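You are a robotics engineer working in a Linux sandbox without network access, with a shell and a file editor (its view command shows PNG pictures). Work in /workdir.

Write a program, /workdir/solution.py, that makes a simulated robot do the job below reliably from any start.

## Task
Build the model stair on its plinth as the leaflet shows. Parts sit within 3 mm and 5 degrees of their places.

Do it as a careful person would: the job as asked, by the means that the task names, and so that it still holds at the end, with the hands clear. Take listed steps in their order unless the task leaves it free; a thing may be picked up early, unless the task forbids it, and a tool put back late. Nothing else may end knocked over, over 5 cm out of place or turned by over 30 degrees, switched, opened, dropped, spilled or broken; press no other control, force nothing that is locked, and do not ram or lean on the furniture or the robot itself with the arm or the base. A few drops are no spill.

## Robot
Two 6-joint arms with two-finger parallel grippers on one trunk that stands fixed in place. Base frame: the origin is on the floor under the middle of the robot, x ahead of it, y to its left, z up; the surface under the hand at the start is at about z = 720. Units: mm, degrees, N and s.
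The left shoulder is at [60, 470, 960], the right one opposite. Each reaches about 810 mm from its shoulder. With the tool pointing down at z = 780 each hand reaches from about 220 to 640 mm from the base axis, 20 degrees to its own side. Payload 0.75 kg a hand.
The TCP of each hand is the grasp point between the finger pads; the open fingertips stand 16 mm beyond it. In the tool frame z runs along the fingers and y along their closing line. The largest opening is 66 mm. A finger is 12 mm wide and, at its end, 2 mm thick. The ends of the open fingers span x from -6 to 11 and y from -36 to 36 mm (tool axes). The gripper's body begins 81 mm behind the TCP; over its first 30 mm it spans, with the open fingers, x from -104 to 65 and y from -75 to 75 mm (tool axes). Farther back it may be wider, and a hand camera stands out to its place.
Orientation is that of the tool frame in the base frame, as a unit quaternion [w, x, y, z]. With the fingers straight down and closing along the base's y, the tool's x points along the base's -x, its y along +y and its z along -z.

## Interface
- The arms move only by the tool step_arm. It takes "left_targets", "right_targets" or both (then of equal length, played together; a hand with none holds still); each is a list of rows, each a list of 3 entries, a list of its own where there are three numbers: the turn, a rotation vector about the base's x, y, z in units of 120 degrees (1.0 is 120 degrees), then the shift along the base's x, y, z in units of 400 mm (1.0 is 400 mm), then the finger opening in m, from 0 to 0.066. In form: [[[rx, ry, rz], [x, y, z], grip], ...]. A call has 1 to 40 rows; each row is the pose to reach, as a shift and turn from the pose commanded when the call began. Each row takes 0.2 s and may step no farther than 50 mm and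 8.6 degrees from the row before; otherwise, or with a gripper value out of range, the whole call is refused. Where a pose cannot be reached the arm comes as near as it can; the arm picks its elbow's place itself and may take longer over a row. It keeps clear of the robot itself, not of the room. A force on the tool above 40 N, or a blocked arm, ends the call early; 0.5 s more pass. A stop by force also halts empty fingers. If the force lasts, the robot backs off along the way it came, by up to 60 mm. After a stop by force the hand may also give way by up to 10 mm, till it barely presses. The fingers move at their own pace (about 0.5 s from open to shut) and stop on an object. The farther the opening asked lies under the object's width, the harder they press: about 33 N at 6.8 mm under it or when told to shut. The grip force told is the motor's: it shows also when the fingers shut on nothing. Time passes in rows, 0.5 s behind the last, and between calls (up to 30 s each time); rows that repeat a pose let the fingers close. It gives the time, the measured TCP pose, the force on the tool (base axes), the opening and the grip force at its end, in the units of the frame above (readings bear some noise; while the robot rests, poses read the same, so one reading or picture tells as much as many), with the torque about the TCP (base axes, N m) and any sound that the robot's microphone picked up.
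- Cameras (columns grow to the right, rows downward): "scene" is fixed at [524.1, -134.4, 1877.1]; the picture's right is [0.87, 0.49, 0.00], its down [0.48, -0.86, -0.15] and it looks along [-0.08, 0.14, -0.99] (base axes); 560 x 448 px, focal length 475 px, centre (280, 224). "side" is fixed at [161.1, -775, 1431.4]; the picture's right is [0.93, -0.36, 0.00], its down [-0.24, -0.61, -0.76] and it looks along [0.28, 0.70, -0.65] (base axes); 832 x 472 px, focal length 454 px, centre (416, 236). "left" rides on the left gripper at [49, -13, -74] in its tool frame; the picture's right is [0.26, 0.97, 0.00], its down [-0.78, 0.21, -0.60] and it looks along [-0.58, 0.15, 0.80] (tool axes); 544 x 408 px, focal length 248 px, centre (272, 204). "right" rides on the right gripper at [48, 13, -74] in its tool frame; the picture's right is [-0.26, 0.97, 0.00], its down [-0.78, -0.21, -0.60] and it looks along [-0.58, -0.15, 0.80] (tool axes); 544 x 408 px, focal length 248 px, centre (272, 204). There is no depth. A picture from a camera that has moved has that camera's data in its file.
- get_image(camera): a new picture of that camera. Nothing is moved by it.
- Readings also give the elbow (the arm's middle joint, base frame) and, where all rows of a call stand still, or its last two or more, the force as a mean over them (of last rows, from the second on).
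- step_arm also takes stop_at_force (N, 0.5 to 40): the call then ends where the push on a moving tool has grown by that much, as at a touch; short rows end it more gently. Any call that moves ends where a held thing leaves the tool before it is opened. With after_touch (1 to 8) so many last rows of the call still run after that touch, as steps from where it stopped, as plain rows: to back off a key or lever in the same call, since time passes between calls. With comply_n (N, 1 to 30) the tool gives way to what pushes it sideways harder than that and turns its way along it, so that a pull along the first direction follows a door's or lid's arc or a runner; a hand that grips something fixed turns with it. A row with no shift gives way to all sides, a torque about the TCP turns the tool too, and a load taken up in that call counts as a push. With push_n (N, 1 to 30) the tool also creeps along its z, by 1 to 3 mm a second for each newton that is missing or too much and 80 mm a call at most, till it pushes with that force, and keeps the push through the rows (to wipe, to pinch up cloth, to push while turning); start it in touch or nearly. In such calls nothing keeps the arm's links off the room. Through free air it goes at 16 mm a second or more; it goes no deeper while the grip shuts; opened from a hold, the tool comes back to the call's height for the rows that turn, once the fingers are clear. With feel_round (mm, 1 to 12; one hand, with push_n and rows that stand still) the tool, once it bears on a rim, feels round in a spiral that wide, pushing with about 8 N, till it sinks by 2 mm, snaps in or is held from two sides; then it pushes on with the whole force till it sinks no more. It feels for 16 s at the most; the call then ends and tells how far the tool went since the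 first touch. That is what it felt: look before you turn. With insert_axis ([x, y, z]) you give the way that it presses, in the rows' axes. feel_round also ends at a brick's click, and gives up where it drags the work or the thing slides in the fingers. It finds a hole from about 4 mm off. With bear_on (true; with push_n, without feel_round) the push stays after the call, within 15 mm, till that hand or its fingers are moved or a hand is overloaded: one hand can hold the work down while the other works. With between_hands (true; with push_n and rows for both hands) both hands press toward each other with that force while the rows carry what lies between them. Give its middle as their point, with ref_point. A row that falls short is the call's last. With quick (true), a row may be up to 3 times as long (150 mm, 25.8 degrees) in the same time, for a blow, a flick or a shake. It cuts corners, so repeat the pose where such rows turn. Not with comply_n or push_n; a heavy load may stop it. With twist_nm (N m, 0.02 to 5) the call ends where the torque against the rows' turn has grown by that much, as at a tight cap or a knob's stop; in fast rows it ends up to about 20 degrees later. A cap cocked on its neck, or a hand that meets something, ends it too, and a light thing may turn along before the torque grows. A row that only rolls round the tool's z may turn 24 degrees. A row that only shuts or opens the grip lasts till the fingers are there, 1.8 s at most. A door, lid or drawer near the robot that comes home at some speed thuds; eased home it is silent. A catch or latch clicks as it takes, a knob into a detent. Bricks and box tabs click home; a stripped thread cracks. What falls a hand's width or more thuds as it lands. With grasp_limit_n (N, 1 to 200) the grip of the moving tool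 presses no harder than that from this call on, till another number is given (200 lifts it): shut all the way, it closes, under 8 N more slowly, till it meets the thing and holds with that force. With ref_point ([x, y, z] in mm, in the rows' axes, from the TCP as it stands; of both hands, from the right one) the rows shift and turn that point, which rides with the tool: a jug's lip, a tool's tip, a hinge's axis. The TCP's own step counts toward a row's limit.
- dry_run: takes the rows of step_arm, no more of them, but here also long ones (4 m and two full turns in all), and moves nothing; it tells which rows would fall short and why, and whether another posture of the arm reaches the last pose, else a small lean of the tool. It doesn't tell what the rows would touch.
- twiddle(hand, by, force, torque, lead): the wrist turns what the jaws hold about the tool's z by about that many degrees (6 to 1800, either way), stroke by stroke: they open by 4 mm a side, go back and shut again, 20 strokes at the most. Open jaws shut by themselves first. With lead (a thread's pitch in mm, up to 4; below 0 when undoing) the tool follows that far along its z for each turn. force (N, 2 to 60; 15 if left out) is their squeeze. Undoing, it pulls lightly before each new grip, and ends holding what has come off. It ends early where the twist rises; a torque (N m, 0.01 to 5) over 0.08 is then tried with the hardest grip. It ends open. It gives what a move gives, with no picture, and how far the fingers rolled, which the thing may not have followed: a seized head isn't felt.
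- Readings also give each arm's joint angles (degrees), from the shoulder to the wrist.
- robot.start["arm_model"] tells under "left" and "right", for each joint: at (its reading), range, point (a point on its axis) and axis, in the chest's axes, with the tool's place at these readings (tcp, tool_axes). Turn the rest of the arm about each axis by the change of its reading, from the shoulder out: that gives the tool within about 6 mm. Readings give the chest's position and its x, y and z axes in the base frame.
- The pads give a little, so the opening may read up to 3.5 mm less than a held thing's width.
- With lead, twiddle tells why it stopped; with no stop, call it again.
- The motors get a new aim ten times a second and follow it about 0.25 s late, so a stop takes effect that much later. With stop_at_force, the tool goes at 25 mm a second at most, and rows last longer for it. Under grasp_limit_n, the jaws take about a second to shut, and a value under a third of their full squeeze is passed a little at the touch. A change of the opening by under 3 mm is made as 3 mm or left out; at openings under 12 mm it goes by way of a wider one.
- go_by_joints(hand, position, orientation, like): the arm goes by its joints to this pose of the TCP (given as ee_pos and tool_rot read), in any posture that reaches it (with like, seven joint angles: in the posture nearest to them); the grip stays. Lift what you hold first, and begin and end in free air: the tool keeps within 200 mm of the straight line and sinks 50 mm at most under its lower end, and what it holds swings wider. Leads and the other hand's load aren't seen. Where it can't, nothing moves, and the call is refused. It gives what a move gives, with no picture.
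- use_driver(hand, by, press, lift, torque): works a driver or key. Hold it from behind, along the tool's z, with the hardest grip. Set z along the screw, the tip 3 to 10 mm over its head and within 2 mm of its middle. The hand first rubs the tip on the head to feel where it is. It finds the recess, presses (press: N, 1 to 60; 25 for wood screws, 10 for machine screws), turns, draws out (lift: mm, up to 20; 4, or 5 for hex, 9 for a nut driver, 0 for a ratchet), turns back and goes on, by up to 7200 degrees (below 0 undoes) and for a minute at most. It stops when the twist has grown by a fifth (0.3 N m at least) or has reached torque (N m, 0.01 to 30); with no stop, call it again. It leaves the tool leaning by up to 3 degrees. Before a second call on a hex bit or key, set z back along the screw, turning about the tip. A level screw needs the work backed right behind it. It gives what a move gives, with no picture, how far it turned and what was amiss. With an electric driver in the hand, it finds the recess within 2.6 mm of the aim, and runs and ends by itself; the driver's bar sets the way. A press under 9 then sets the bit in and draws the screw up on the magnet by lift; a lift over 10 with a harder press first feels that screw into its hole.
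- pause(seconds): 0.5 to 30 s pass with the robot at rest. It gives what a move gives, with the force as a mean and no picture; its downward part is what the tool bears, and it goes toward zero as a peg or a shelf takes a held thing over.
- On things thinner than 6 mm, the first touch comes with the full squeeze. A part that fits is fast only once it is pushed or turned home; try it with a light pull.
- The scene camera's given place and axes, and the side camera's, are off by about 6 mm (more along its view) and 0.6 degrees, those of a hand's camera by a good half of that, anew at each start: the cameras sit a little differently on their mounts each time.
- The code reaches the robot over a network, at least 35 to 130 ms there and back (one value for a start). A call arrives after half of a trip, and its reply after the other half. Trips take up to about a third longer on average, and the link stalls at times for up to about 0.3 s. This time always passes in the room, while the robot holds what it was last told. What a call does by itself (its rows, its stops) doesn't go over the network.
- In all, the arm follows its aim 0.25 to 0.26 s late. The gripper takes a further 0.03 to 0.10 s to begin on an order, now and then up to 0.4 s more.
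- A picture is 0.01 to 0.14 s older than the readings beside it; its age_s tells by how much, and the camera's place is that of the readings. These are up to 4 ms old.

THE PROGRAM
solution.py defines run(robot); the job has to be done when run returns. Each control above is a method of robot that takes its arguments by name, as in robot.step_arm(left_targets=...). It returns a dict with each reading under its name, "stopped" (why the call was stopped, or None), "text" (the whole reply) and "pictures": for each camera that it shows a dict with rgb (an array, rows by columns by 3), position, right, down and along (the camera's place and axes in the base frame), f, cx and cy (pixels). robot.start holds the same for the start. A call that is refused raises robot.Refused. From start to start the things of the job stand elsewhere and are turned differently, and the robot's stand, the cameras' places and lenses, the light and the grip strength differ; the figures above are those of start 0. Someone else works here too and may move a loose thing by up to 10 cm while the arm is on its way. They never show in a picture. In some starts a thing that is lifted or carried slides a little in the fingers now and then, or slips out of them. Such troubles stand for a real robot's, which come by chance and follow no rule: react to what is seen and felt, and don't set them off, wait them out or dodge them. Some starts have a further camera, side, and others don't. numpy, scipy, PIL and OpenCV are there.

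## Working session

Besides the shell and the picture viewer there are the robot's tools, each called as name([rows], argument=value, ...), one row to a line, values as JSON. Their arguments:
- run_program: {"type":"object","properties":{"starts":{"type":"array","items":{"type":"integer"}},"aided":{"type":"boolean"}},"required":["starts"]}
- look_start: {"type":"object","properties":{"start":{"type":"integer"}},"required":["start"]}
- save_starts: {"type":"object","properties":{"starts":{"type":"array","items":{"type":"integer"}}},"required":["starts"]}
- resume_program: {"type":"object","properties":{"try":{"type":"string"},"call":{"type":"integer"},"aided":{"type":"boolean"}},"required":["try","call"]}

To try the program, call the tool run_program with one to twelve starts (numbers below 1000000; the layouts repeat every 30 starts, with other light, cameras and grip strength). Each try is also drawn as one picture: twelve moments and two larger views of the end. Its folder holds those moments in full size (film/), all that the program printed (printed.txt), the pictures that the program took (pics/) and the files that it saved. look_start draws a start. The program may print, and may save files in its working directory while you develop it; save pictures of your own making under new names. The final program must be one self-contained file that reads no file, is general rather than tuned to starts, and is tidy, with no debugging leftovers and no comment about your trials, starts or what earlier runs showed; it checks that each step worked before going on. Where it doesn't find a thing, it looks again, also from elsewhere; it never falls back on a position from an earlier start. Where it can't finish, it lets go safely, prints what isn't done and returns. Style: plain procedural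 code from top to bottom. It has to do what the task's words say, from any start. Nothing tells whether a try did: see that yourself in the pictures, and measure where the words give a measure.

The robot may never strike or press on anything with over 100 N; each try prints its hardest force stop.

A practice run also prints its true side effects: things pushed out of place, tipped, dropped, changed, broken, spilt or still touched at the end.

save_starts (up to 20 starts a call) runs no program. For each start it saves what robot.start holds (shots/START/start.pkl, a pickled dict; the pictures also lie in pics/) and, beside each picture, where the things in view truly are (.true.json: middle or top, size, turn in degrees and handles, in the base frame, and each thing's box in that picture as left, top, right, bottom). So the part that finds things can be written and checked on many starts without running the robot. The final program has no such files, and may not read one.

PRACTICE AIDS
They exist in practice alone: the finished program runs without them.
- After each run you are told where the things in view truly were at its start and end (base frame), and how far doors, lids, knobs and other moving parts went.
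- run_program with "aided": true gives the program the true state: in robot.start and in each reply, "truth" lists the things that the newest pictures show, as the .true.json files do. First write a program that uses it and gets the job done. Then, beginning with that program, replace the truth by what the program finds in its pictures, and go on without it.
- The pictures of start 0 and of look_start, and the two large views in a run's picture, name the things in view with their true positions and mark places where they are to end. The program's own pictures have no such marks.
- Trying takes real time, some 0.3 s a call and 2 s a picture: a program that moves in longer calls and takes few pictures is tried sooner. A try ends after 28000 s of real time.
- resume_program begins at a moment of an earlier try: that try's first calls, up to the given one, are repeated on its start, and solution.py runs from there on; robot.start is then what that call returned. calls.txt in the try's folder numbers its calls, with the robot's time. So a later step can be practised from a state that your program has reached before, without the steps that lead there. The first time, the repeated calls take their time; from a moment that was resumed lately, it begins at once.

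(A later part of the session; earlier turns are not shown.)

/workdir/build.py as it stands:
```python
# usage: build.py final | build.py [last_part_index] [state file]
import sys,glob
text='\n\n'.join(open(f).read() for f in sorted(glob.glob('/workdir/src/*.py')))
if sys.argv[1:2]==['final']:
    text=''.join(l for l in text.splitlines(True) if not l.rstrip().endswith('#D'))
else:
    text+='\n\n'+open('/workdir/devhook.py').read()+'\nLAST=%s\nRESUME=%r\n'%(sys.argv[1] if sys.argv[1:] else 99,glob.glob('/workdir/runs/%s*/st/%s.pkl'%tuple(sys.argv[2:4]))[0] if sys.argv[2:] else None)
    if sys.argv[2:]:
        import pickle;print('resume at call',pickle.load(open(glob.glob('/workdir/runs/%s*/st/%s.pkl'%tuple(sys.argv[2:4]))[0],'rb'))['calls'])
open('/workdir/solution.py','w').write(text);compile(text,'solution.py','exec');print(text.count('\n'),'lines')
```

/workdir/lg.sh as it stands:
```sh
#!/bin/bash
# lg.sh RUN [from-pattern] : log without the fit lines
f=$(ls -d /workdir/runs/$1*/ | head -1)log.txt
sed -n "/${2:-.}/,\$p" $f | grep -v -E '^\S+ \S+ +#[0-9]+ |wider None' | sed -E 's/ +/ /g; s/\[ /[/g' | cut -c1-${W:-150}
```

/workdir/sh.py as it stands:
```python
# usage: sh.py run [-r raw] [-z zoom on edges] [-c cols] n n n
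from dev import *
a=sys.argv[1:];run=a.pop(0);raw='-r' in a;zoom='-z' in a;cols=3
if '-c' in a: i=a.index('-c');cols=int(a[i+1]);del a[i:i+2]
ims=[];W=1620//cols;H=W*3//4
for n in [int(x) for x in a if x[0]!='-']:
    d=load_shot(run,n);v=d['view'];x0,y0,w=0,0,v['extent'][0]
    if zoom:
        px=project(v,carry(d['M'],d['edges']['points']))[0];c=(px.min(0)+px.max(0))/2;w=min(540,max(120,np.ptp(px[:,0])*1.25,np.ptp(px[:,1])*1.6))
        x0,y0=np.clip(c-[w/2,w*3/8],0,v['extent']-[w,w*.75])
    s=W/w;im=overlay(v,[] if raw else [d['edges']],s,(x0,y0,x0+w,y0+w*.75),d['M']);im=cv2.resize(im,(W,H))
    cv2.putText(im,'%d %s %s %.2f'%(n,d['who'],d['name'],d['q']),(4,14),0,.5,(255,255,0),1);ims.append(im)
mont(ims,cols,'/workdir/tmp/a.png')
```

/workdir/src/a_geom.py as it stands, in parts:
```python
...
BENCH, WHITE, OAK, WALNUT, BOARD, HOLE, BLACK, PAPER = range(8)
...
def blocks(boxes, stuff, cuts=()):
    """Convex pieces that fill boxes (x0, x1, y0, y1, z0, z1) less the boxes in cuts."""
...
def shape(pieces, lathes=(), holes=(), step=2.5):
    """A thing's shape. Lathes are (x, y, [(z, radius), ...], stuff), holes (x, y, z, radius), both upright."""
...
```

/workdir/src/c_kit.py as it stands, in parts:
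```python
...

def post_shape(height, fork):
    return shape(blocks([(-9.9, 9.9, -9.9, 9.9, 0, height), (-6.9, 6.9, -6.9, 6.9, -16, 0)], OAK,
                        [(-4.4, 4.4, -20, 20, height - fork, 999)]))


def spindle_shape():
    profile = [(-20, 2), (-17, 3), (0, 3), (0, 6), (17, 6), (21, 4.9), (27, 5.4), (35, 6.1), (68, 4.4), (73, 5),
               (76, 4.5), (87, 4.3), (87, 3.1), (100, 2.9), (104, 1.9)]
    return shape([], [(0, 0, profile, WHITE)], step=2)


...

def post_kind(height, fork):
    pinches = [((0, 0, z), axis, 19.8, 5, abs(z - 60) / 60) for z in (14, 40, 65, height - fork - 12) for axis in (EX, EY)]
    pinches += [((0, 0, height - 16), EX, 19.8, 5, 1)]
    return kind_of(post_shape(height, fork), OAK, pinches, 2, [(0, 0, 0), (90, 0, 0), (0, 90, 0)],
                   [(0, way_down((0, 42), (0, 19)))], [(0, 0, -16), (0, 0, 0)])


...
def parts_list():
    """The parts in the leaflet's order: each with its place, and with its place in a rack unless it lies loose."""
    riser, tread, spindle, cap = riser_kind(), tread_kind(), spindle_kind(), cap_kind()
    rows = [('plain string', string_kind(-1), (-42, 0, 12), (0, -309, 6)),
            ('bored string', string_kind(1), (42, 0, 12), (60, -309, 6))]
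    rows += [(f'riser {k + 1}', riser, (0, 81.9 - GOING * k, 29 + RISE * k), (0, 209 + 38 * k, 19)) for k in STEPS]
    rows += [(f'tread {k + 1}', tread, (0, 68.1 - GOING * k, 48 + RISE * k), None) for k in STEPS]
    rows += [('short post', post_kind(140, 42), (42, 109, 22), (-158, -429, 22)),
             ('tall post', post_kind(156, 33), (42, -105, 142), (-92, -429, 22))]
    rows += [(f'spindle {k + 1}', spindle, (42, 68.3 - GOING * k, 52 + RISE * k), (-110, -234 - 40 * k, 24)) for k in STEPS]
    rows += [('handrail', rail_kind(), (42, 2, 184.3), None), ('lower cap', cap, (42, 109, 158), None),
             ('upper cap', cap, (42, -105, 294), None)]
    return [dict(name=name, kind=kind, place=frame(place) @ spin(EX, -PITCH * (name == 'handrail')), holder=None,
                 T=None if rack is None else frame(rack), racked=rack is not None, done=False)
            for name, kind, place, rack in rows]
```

View /workdir/tmp/a.png

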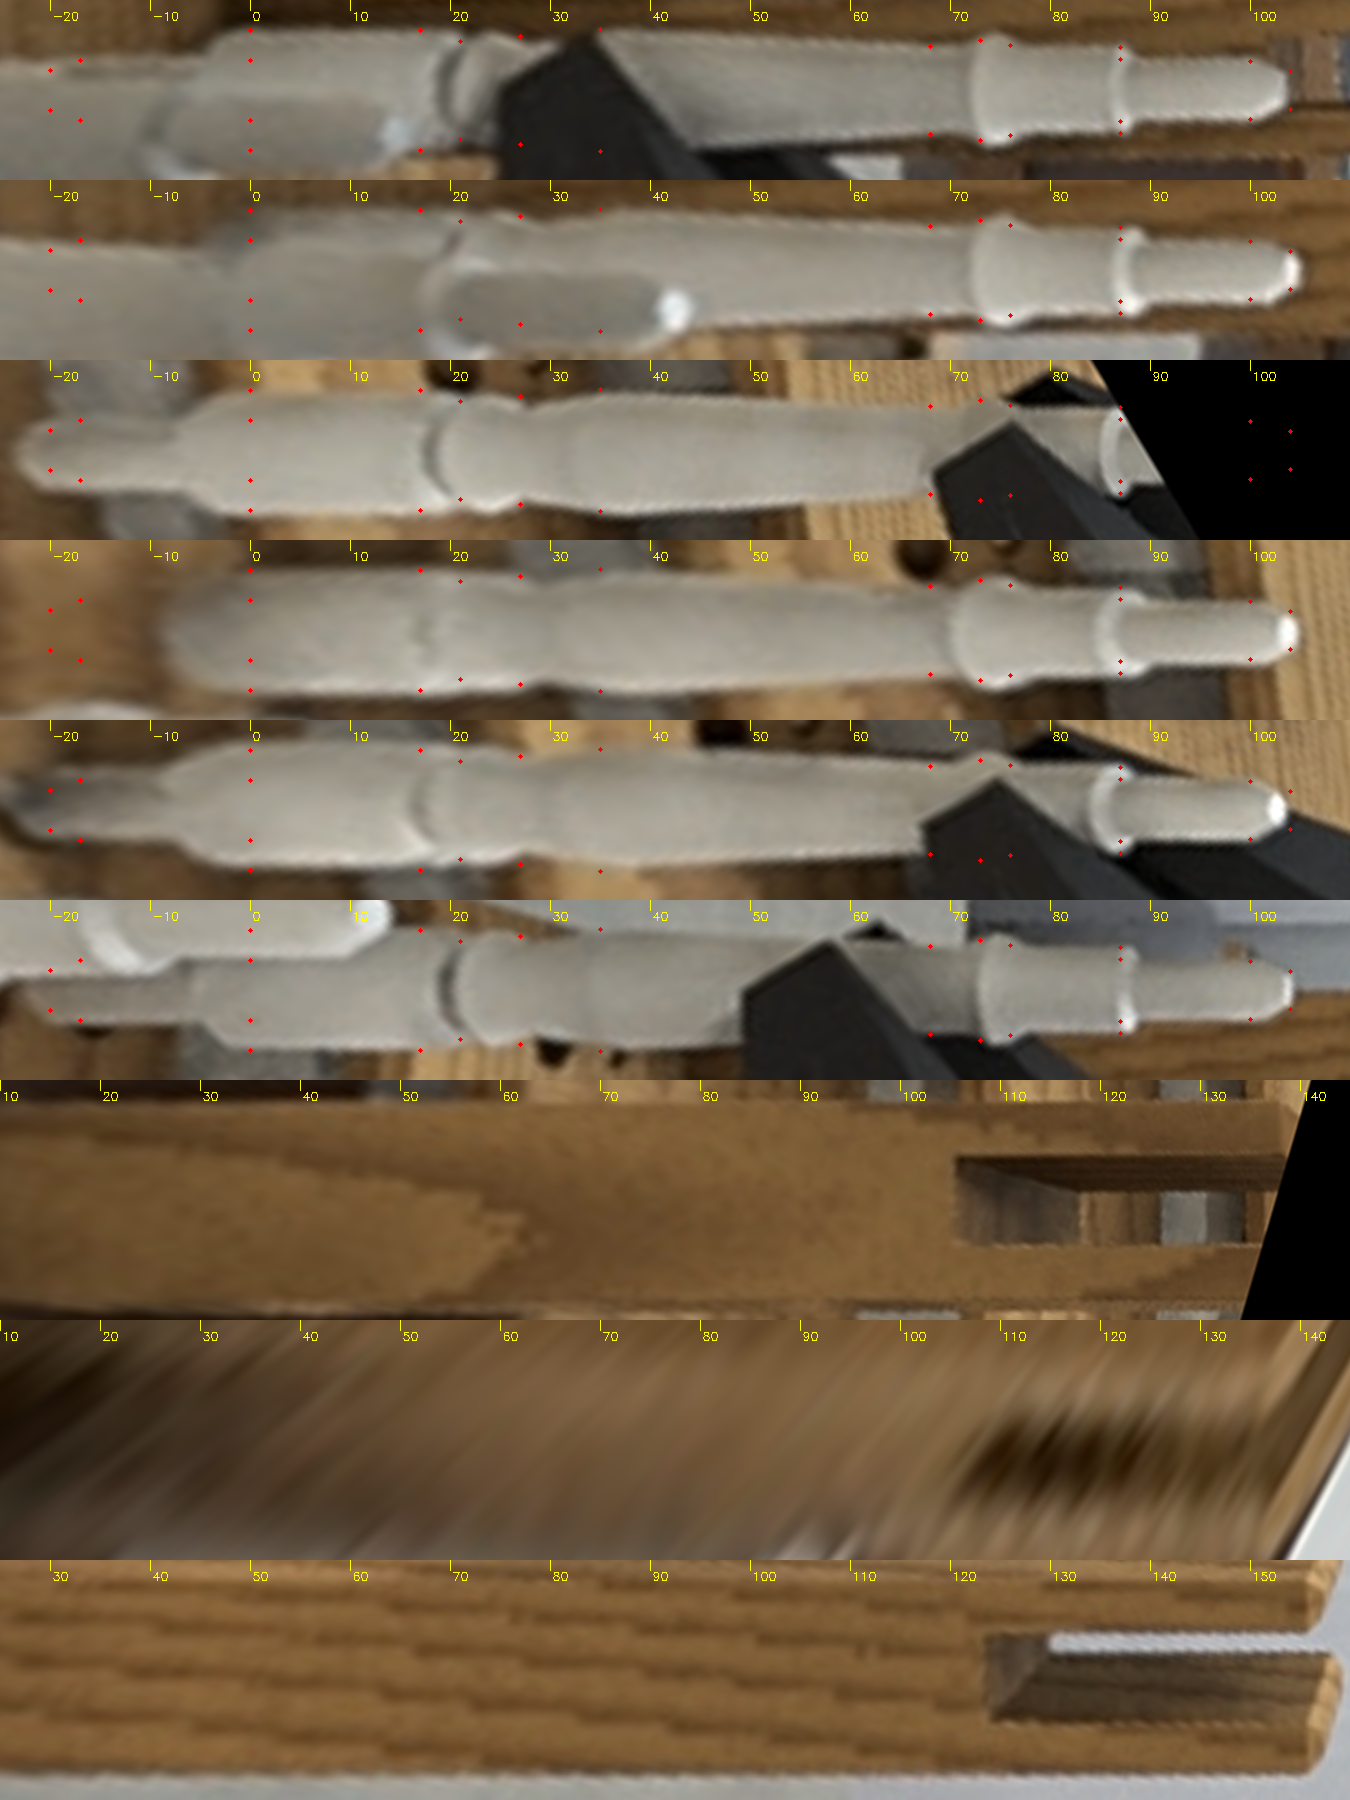

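```bash
cd /workdir && python3 - <<'E'
p='src/c_kit.py';s=open(p).read()
s=s.replace("""def post_shape(height, fork):
    return shape(blocks([(-9.9, 9.9, -9.9, 9.9, 0, height), (-6.9, 6.9, -6.9, 6.9, -16, 0)], OAK,
                        [(-4.4, 4.4, -20, 20, height - fork, 999)]))""","""def post_shape(height):
    return shape(blocks([(-9.9, 9.9, -9.9, 9.9, 0, height), (-6.9, 6.9, -6.9, 6.9, -16, 0)], OAK,
                        [(-4.4, 4.4, -20, 20, height - 33.5, 999)]))""")
s=s.replace("""    profile = [(-20, 2), (-17, 3), (0, 3), (0, 6), (17, 6), (21, 4.9), (27, 5.4), (35, 6.1), (68, 4.4), (73, 5),
               (76, 4.5), (87, 4.3), (87, 3.1), (100, 2.9), (104, 1.9)]""","""    profile = [(-20, 1.9), (-17, 2.9), (0, 2.9), (0, 5.9), (20.5, 5.9), (22, 5.3), (24.5, 5.7), (29.5, 4.8), (38, 6),
               (71, 4.2), (74.5, 5.4), (79, 4.5), (88, 4.3), (88, 3), (101, 3), (104, 1.8)]""")
s=s.replace("def post_kind(height, fork):","def post_kind(height):").replace("height - fork - 12","height - 46").replace("post_shape(height, fork)","post_shape(height)")
s=s.replace("post_kind(140, 42)","post_kind(139.5)").replace("post_kind(156, 33)","post_kind(157)")
s=s.replace("(42, 2, 184.3)","(42, 2, 192.5)").replace("(42, -105, 294)","(42, -105, 295.5)")
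open(p,'w').write(s)
E
python3 build.py 99 023 handrail
```

```text
resume at call 755
1659 lines
```

resume_program(try="023_start0", call=755)

```text
start 0: the program ran to its end; ended at 1882 s after 139 calls; force stops 0; side effects: none; picture: runs/024_start0/film.png
truly, at the start (base frame, mm): plain string middle [515.0, -260.0, 790.0], turned -90.0 degrees; bored string middle [575.0, -260.0, 790.0], turned -90.0 degrees; riser middle [515.0, 372.0, 739.0], turned -90.0 degrees; tread middle [340.0, 444.0, 732.0], turned -86.0 degrees; spindle middle [405.0, -185.0, 786.0], turned -90.0 degrees; riser middle [515.0, 334.0, 739.0], turned -90.0 degrees; tread middle [345.0, 366.0, 732.0], turned -84.0 degrees; spindle middle [405.0, -225.0, 786.0], turned -90.0 degrees; riser middle [515.0, 296.0, 739.0], turned -90.0 degrees; tread middle [350.0, 278.0, 732.0], turned -103.0 degrees; spindle middle [405.0, -265.0, 786.0], turned -90.0 degrees; riser middle [515.0, 258.0, 739.0], turned -90.0 degrees; tread middle [352.0, 190.0, 732.0], turned -90.0 degrees; spindle middle [405.0, -305.0, 786.0], turned -90.0 degrees; handrail middle [357.0, -18.0, 728.0], turned -74.0 degrees; short newel post middle [357.0, -380.0, 804.0], turned -90.0 degrees
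truly, at the end (base frame, mm): plain string middle [473.0, 49.0, 796.0], turned -90.0 degrees; bored string middle [557.0, 49.0, 796.0], turned -90.0 degrees; tread middle [515.0, 73.0, 798.0], turned -90.0 degrees; spindle middle [557.0, 117.0, 814.0], turned -44.0 degrees; riser middle [515.0, 43.0, 809.0], turned -90.0 degrees; tread middle [515.0, 117.0, 768.0], turned -90.0 degrees; spindle middle [557.0, 73.0, 844.0], turned -13.0 degrees; riser middle [515.0, 86.0, 779.0], turned -90.0 degrees; tread middle [518.0, 41.0, 830.0], turned -92.0 degrees; spindle middle [496.0, 194.0, 726.0], turned -88.0 degrees; tread middle [511.0, -4.0, 860.0], turned -90.0 degrees; spindle middle [358.0, 189.0, 734.0], turned 56.0 degrees; handrail middle [557.0, 51.0, 923.0], turned -90.0 degrees; short newel post middle [557.0, 158.0, 804.0], turned -90.0 degrees; newel cap middle [557.0, 158.0, 892.0], turned -90.0 degrees; tall newel post middle [557.0, -56.0, 933.0], turned -90.0 degrees
Not done: lower cap
```

```bash
cd /workdir && W=190 ./lg.sh 024 | grep -v -E "travel|posts|steer|wider"
```

```text
[755 0|1] STATE handrail call 755
[758 1550|7] inspect handrail [0.61 0.49 0.43 0.42 0.34]
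[758 1550|8] PLAN handrail 1.25 left at [0. -2. 6.] dir [0. -0.3 -0.9] cl [-1. 0. -0.]
[767 1572|15] seen handrail [0.67 -0.03 0.18 0.18 -0.56 0.51]
[770 1577|17] closed 14.8 for 15.8 tool moved [-0.62 0.35 0.23 0.09 0.34 -0.01]
[772 1579|19] in hand 0.64 [0.22 -0.01 0.5 -0.01 -0.1 -0.01] 14.8
[772 1579|19] PLAN handrail 0.02 left at [-0. -2. 6.] dir [0. -0.3 -0.9] cl [-1. 0. -0.]
[777 1597|31] at [2.14 -1.15 72.88 0.36 1.07 -0.53]
[778 1601|33] at [-0.96 -0.63 55.88 0.36 -0.25 -0.41]
[781 1603|36] at [0.18 -0.81 50.55 0.01 0.33 -0.12]
[782 1606|37] at [-0.89 -0.94 45.6 -0.24 -0.15 -0.14]
[785 1608|40] lower 46.02 -> 39.62 off [0.29 0.74 39.41 0.12 0.17 -0.17] aside [0. 0.]
[788 1612|44] lower 39.62 -> 28.87 off [0.97 0.09 28.46 0.23 0.45 0.14] aside [0. 0.]
[791 1616|47] lower 28.87 -> 24.48 off [0.47 -0.49 23.9 -0.34 -0.05 0.08] aside [0. 0.]
[794 1620|51] lower 24.48 -> 17.59 off [0.75 0.05 17.49 0.06 0.13 0.22] aside [0. 0.]
[797 1623|56] lower 17.59 -> 11.51 off [0.82 0.3 11.36 0.09 -0. 0.09] aside [0. 0.]
[800 1627|62] lower 11.51 -> 4.9 off [0.1 0.1 4.76 -0.08 0.1 0.04] aside [0. 0.]
[803 1631|66] lower 4.9 -> 1.48 off [0.64 -0.49 1.46 -0.01 -0.14 0.09] aside [0. 0.]
[804 1634|69] lower 1.48 -> 1.51 off [0.92 -1.16 1.49 -0.02 -0.29 0.09] aside [0. 0.]
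[809 1640|73] PUT handrail 0.4 [0.26 0.02 0.4 -0.16 -0.09 -0.13]
[811 1651|76] STATE lower cap call 811
[813 1658|80] inspect lower cap [0.64 0.64 0.62 0.61 0.6 ]
[813 1658|81] PLAN lower cap 8.1 right at [-0. 0. 23.] dir [-0.3 0. -0.9] cl [0. 1. 0.] -> left at [0. 0. 5.] dir [0. -1. 0.] cl [-1. -0. -0.]
[820 1676|87] seen lower cap [0.11 0.17 0.11 0. -0.01 -0.04]
[824 1682|89] closed 17.1 for 19.0 tool moved [1.56 0.95 1.21 0.07 -0.05 -0.17]
[826 1684|90] in hand 0.76 [-0.14 -0.45 0.54 0.98 0.3 -0.11] 17.1
[826 1684|91] PLAN lower cap 6.08 right at [-0. 0. 24.] dir [-0.3 0. -0.9] cl [0. 1. 0.] -> left at [0. 0. 5.] dir [0. 1. 0.] cl [1. -0. -0.]
[837 1714|106] seen lower cap [2.22 0.67 1.73 0.57 -0.44 -0.41]
[841 1720|109] closed 27.8 for 28.8 tool moved [0.48 -0.07 0.21 -0.11 -0.12 0.1 ]
[844 1724|111] in hand 0.59 [-0.14 0.23 -0.6 -0.06 -0.86 1. ] 27.8
[845 1734|115] PLAN lower cap 0.12 left at [-0. 1. 5.] dir [-0. 1. 0.] cl [1. 0. 0.]
[851 1751|126] at [1.05 1.81 32.39 1.84 0.42 0.07]
[852 1755|127] at [0.64 0.29 22.13 0.2 0.1 0.08]
[855 1757|130] at [0.35 -0.05 15.47 0.32 -0. 0.19]
[856 1760|131] at [-0.42 -0.68 10.19 0. -0.1 0.11]
[859 1762|134] lower 10.21 -> 2.73 off [-0.14 -0.45 2.7 0.03 -0.1 -0.36] aside [0. 0.]
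[862 1765|137] lower 2.73 -> -3.08 off [-0.05 -0.29 -3.12 0.11 0.35 -0.11] aside [0. 0.]
[867 1771|141] PUT lower cap 0.43 [-0.32 -0.77 -2.34 -0.02 0.1 -0.07]
[872 1788|148] inspect lower cap []
[875 1801|153] inspect lower cap []
[879 1816|159] inspect lower cap []
[883 1830|167] inspect lower cap []
[886 1845|173] inspect lower cap []
[890 1861|180] inspect lower cap []
[893 1874|186] inspect lower cap []
[894 1882|188] FINISHED ['lower cap', 'upper cap']
```

View /workdir/runs/024_start0/film.png

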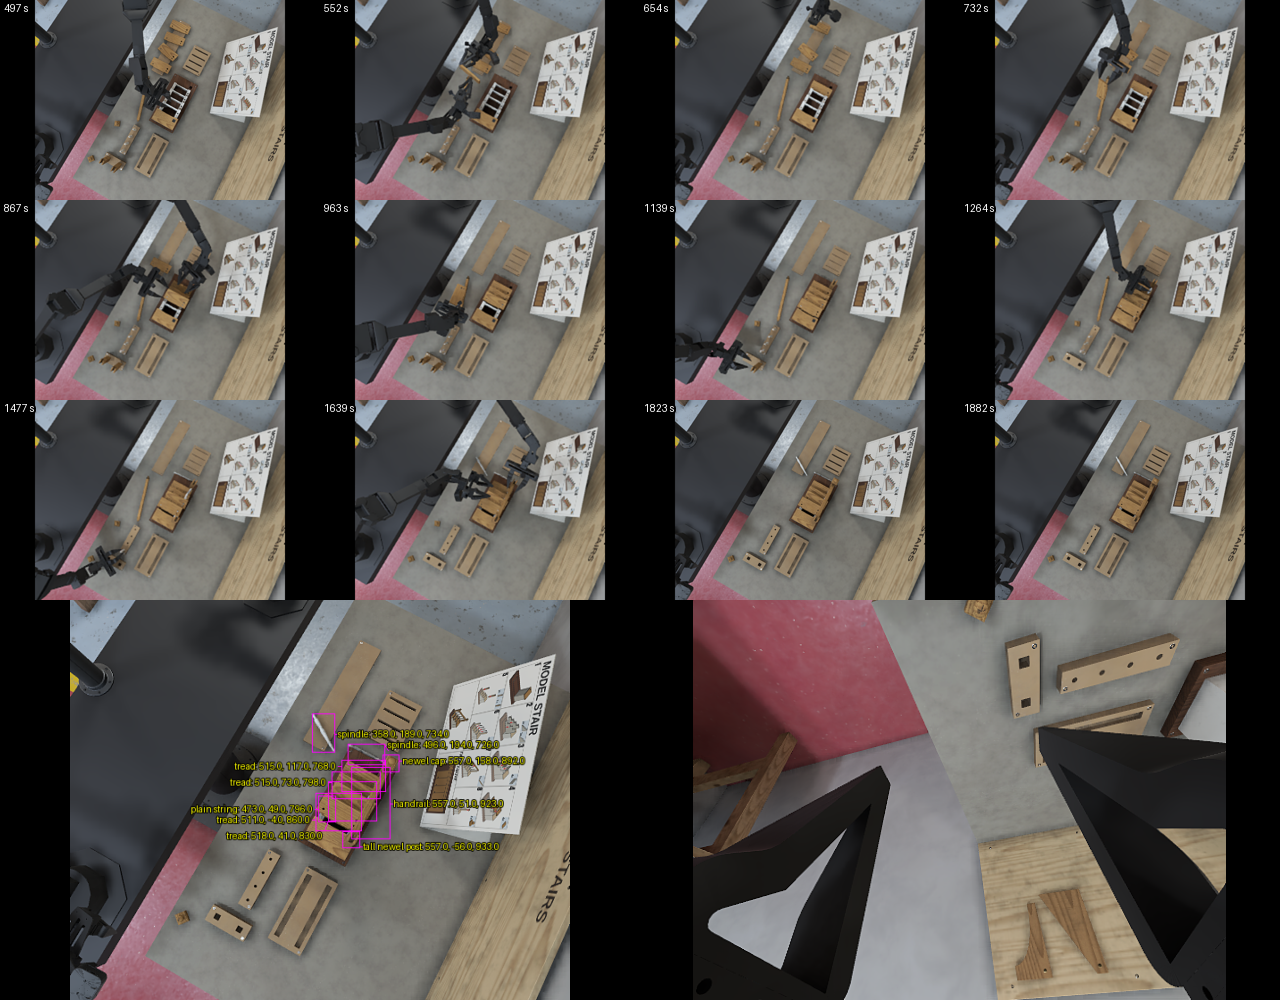

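```bash
cd /workdir && grep -E "#[0-9]+ " runs/024*/log.txt | awk '{print $3,$4,$5,$6,$7,$8,$9,$10}' | grep -E "rail|cap" | sed -E 's/ n [0-9]+ q//; s/ x.*//; s/handrail/R/; s/lower cap/C/' | tr '\n' '|'
```

```text
#2 right R 0.74|#4 left R 0.65|#6 left R 0.69|#8 left R 0.64|#11 left R 0.41|#12 right R 0.58|#15 left R 0.37|#16 right R 0.51|#19 left R 0.37|#20 right R 0.5|#23 left R 0.34|#24 right R 0.47|#27 left R 0.32|#28 right R 0.46|#31 left R 0.32|#32 right R 0.47|#35 left R 0.27|#36 right R 0.5|#39 left R 0.26|#40 right R 0.51|#43 left R 0.25|#44 right R 0.51|#47 left R 0.23|#48 right R 0.51|#50 right C 0.74|#52 right C 0.74|#54 right C 0.75|#56 right C 0.67|#58 left C 0.59|#60 left C 0.57|#62 left C 0.55|#65 left C 0.31|#66 right C 0.52|#69 left C 0.26|#70 right C 0.47|#73 left C 0.28|#74 right C 0.38|#77 left C 0.28|#78 right C 0.42|#81 left C 0.38|#82 right C 0.42|
```

```bash
cd /workdir && OMP_NUM_THREADS=1 python3 sh.py 024 -z -c 3 2 11 12 47 48 58 65 66 82
```

```text
(no output)
```

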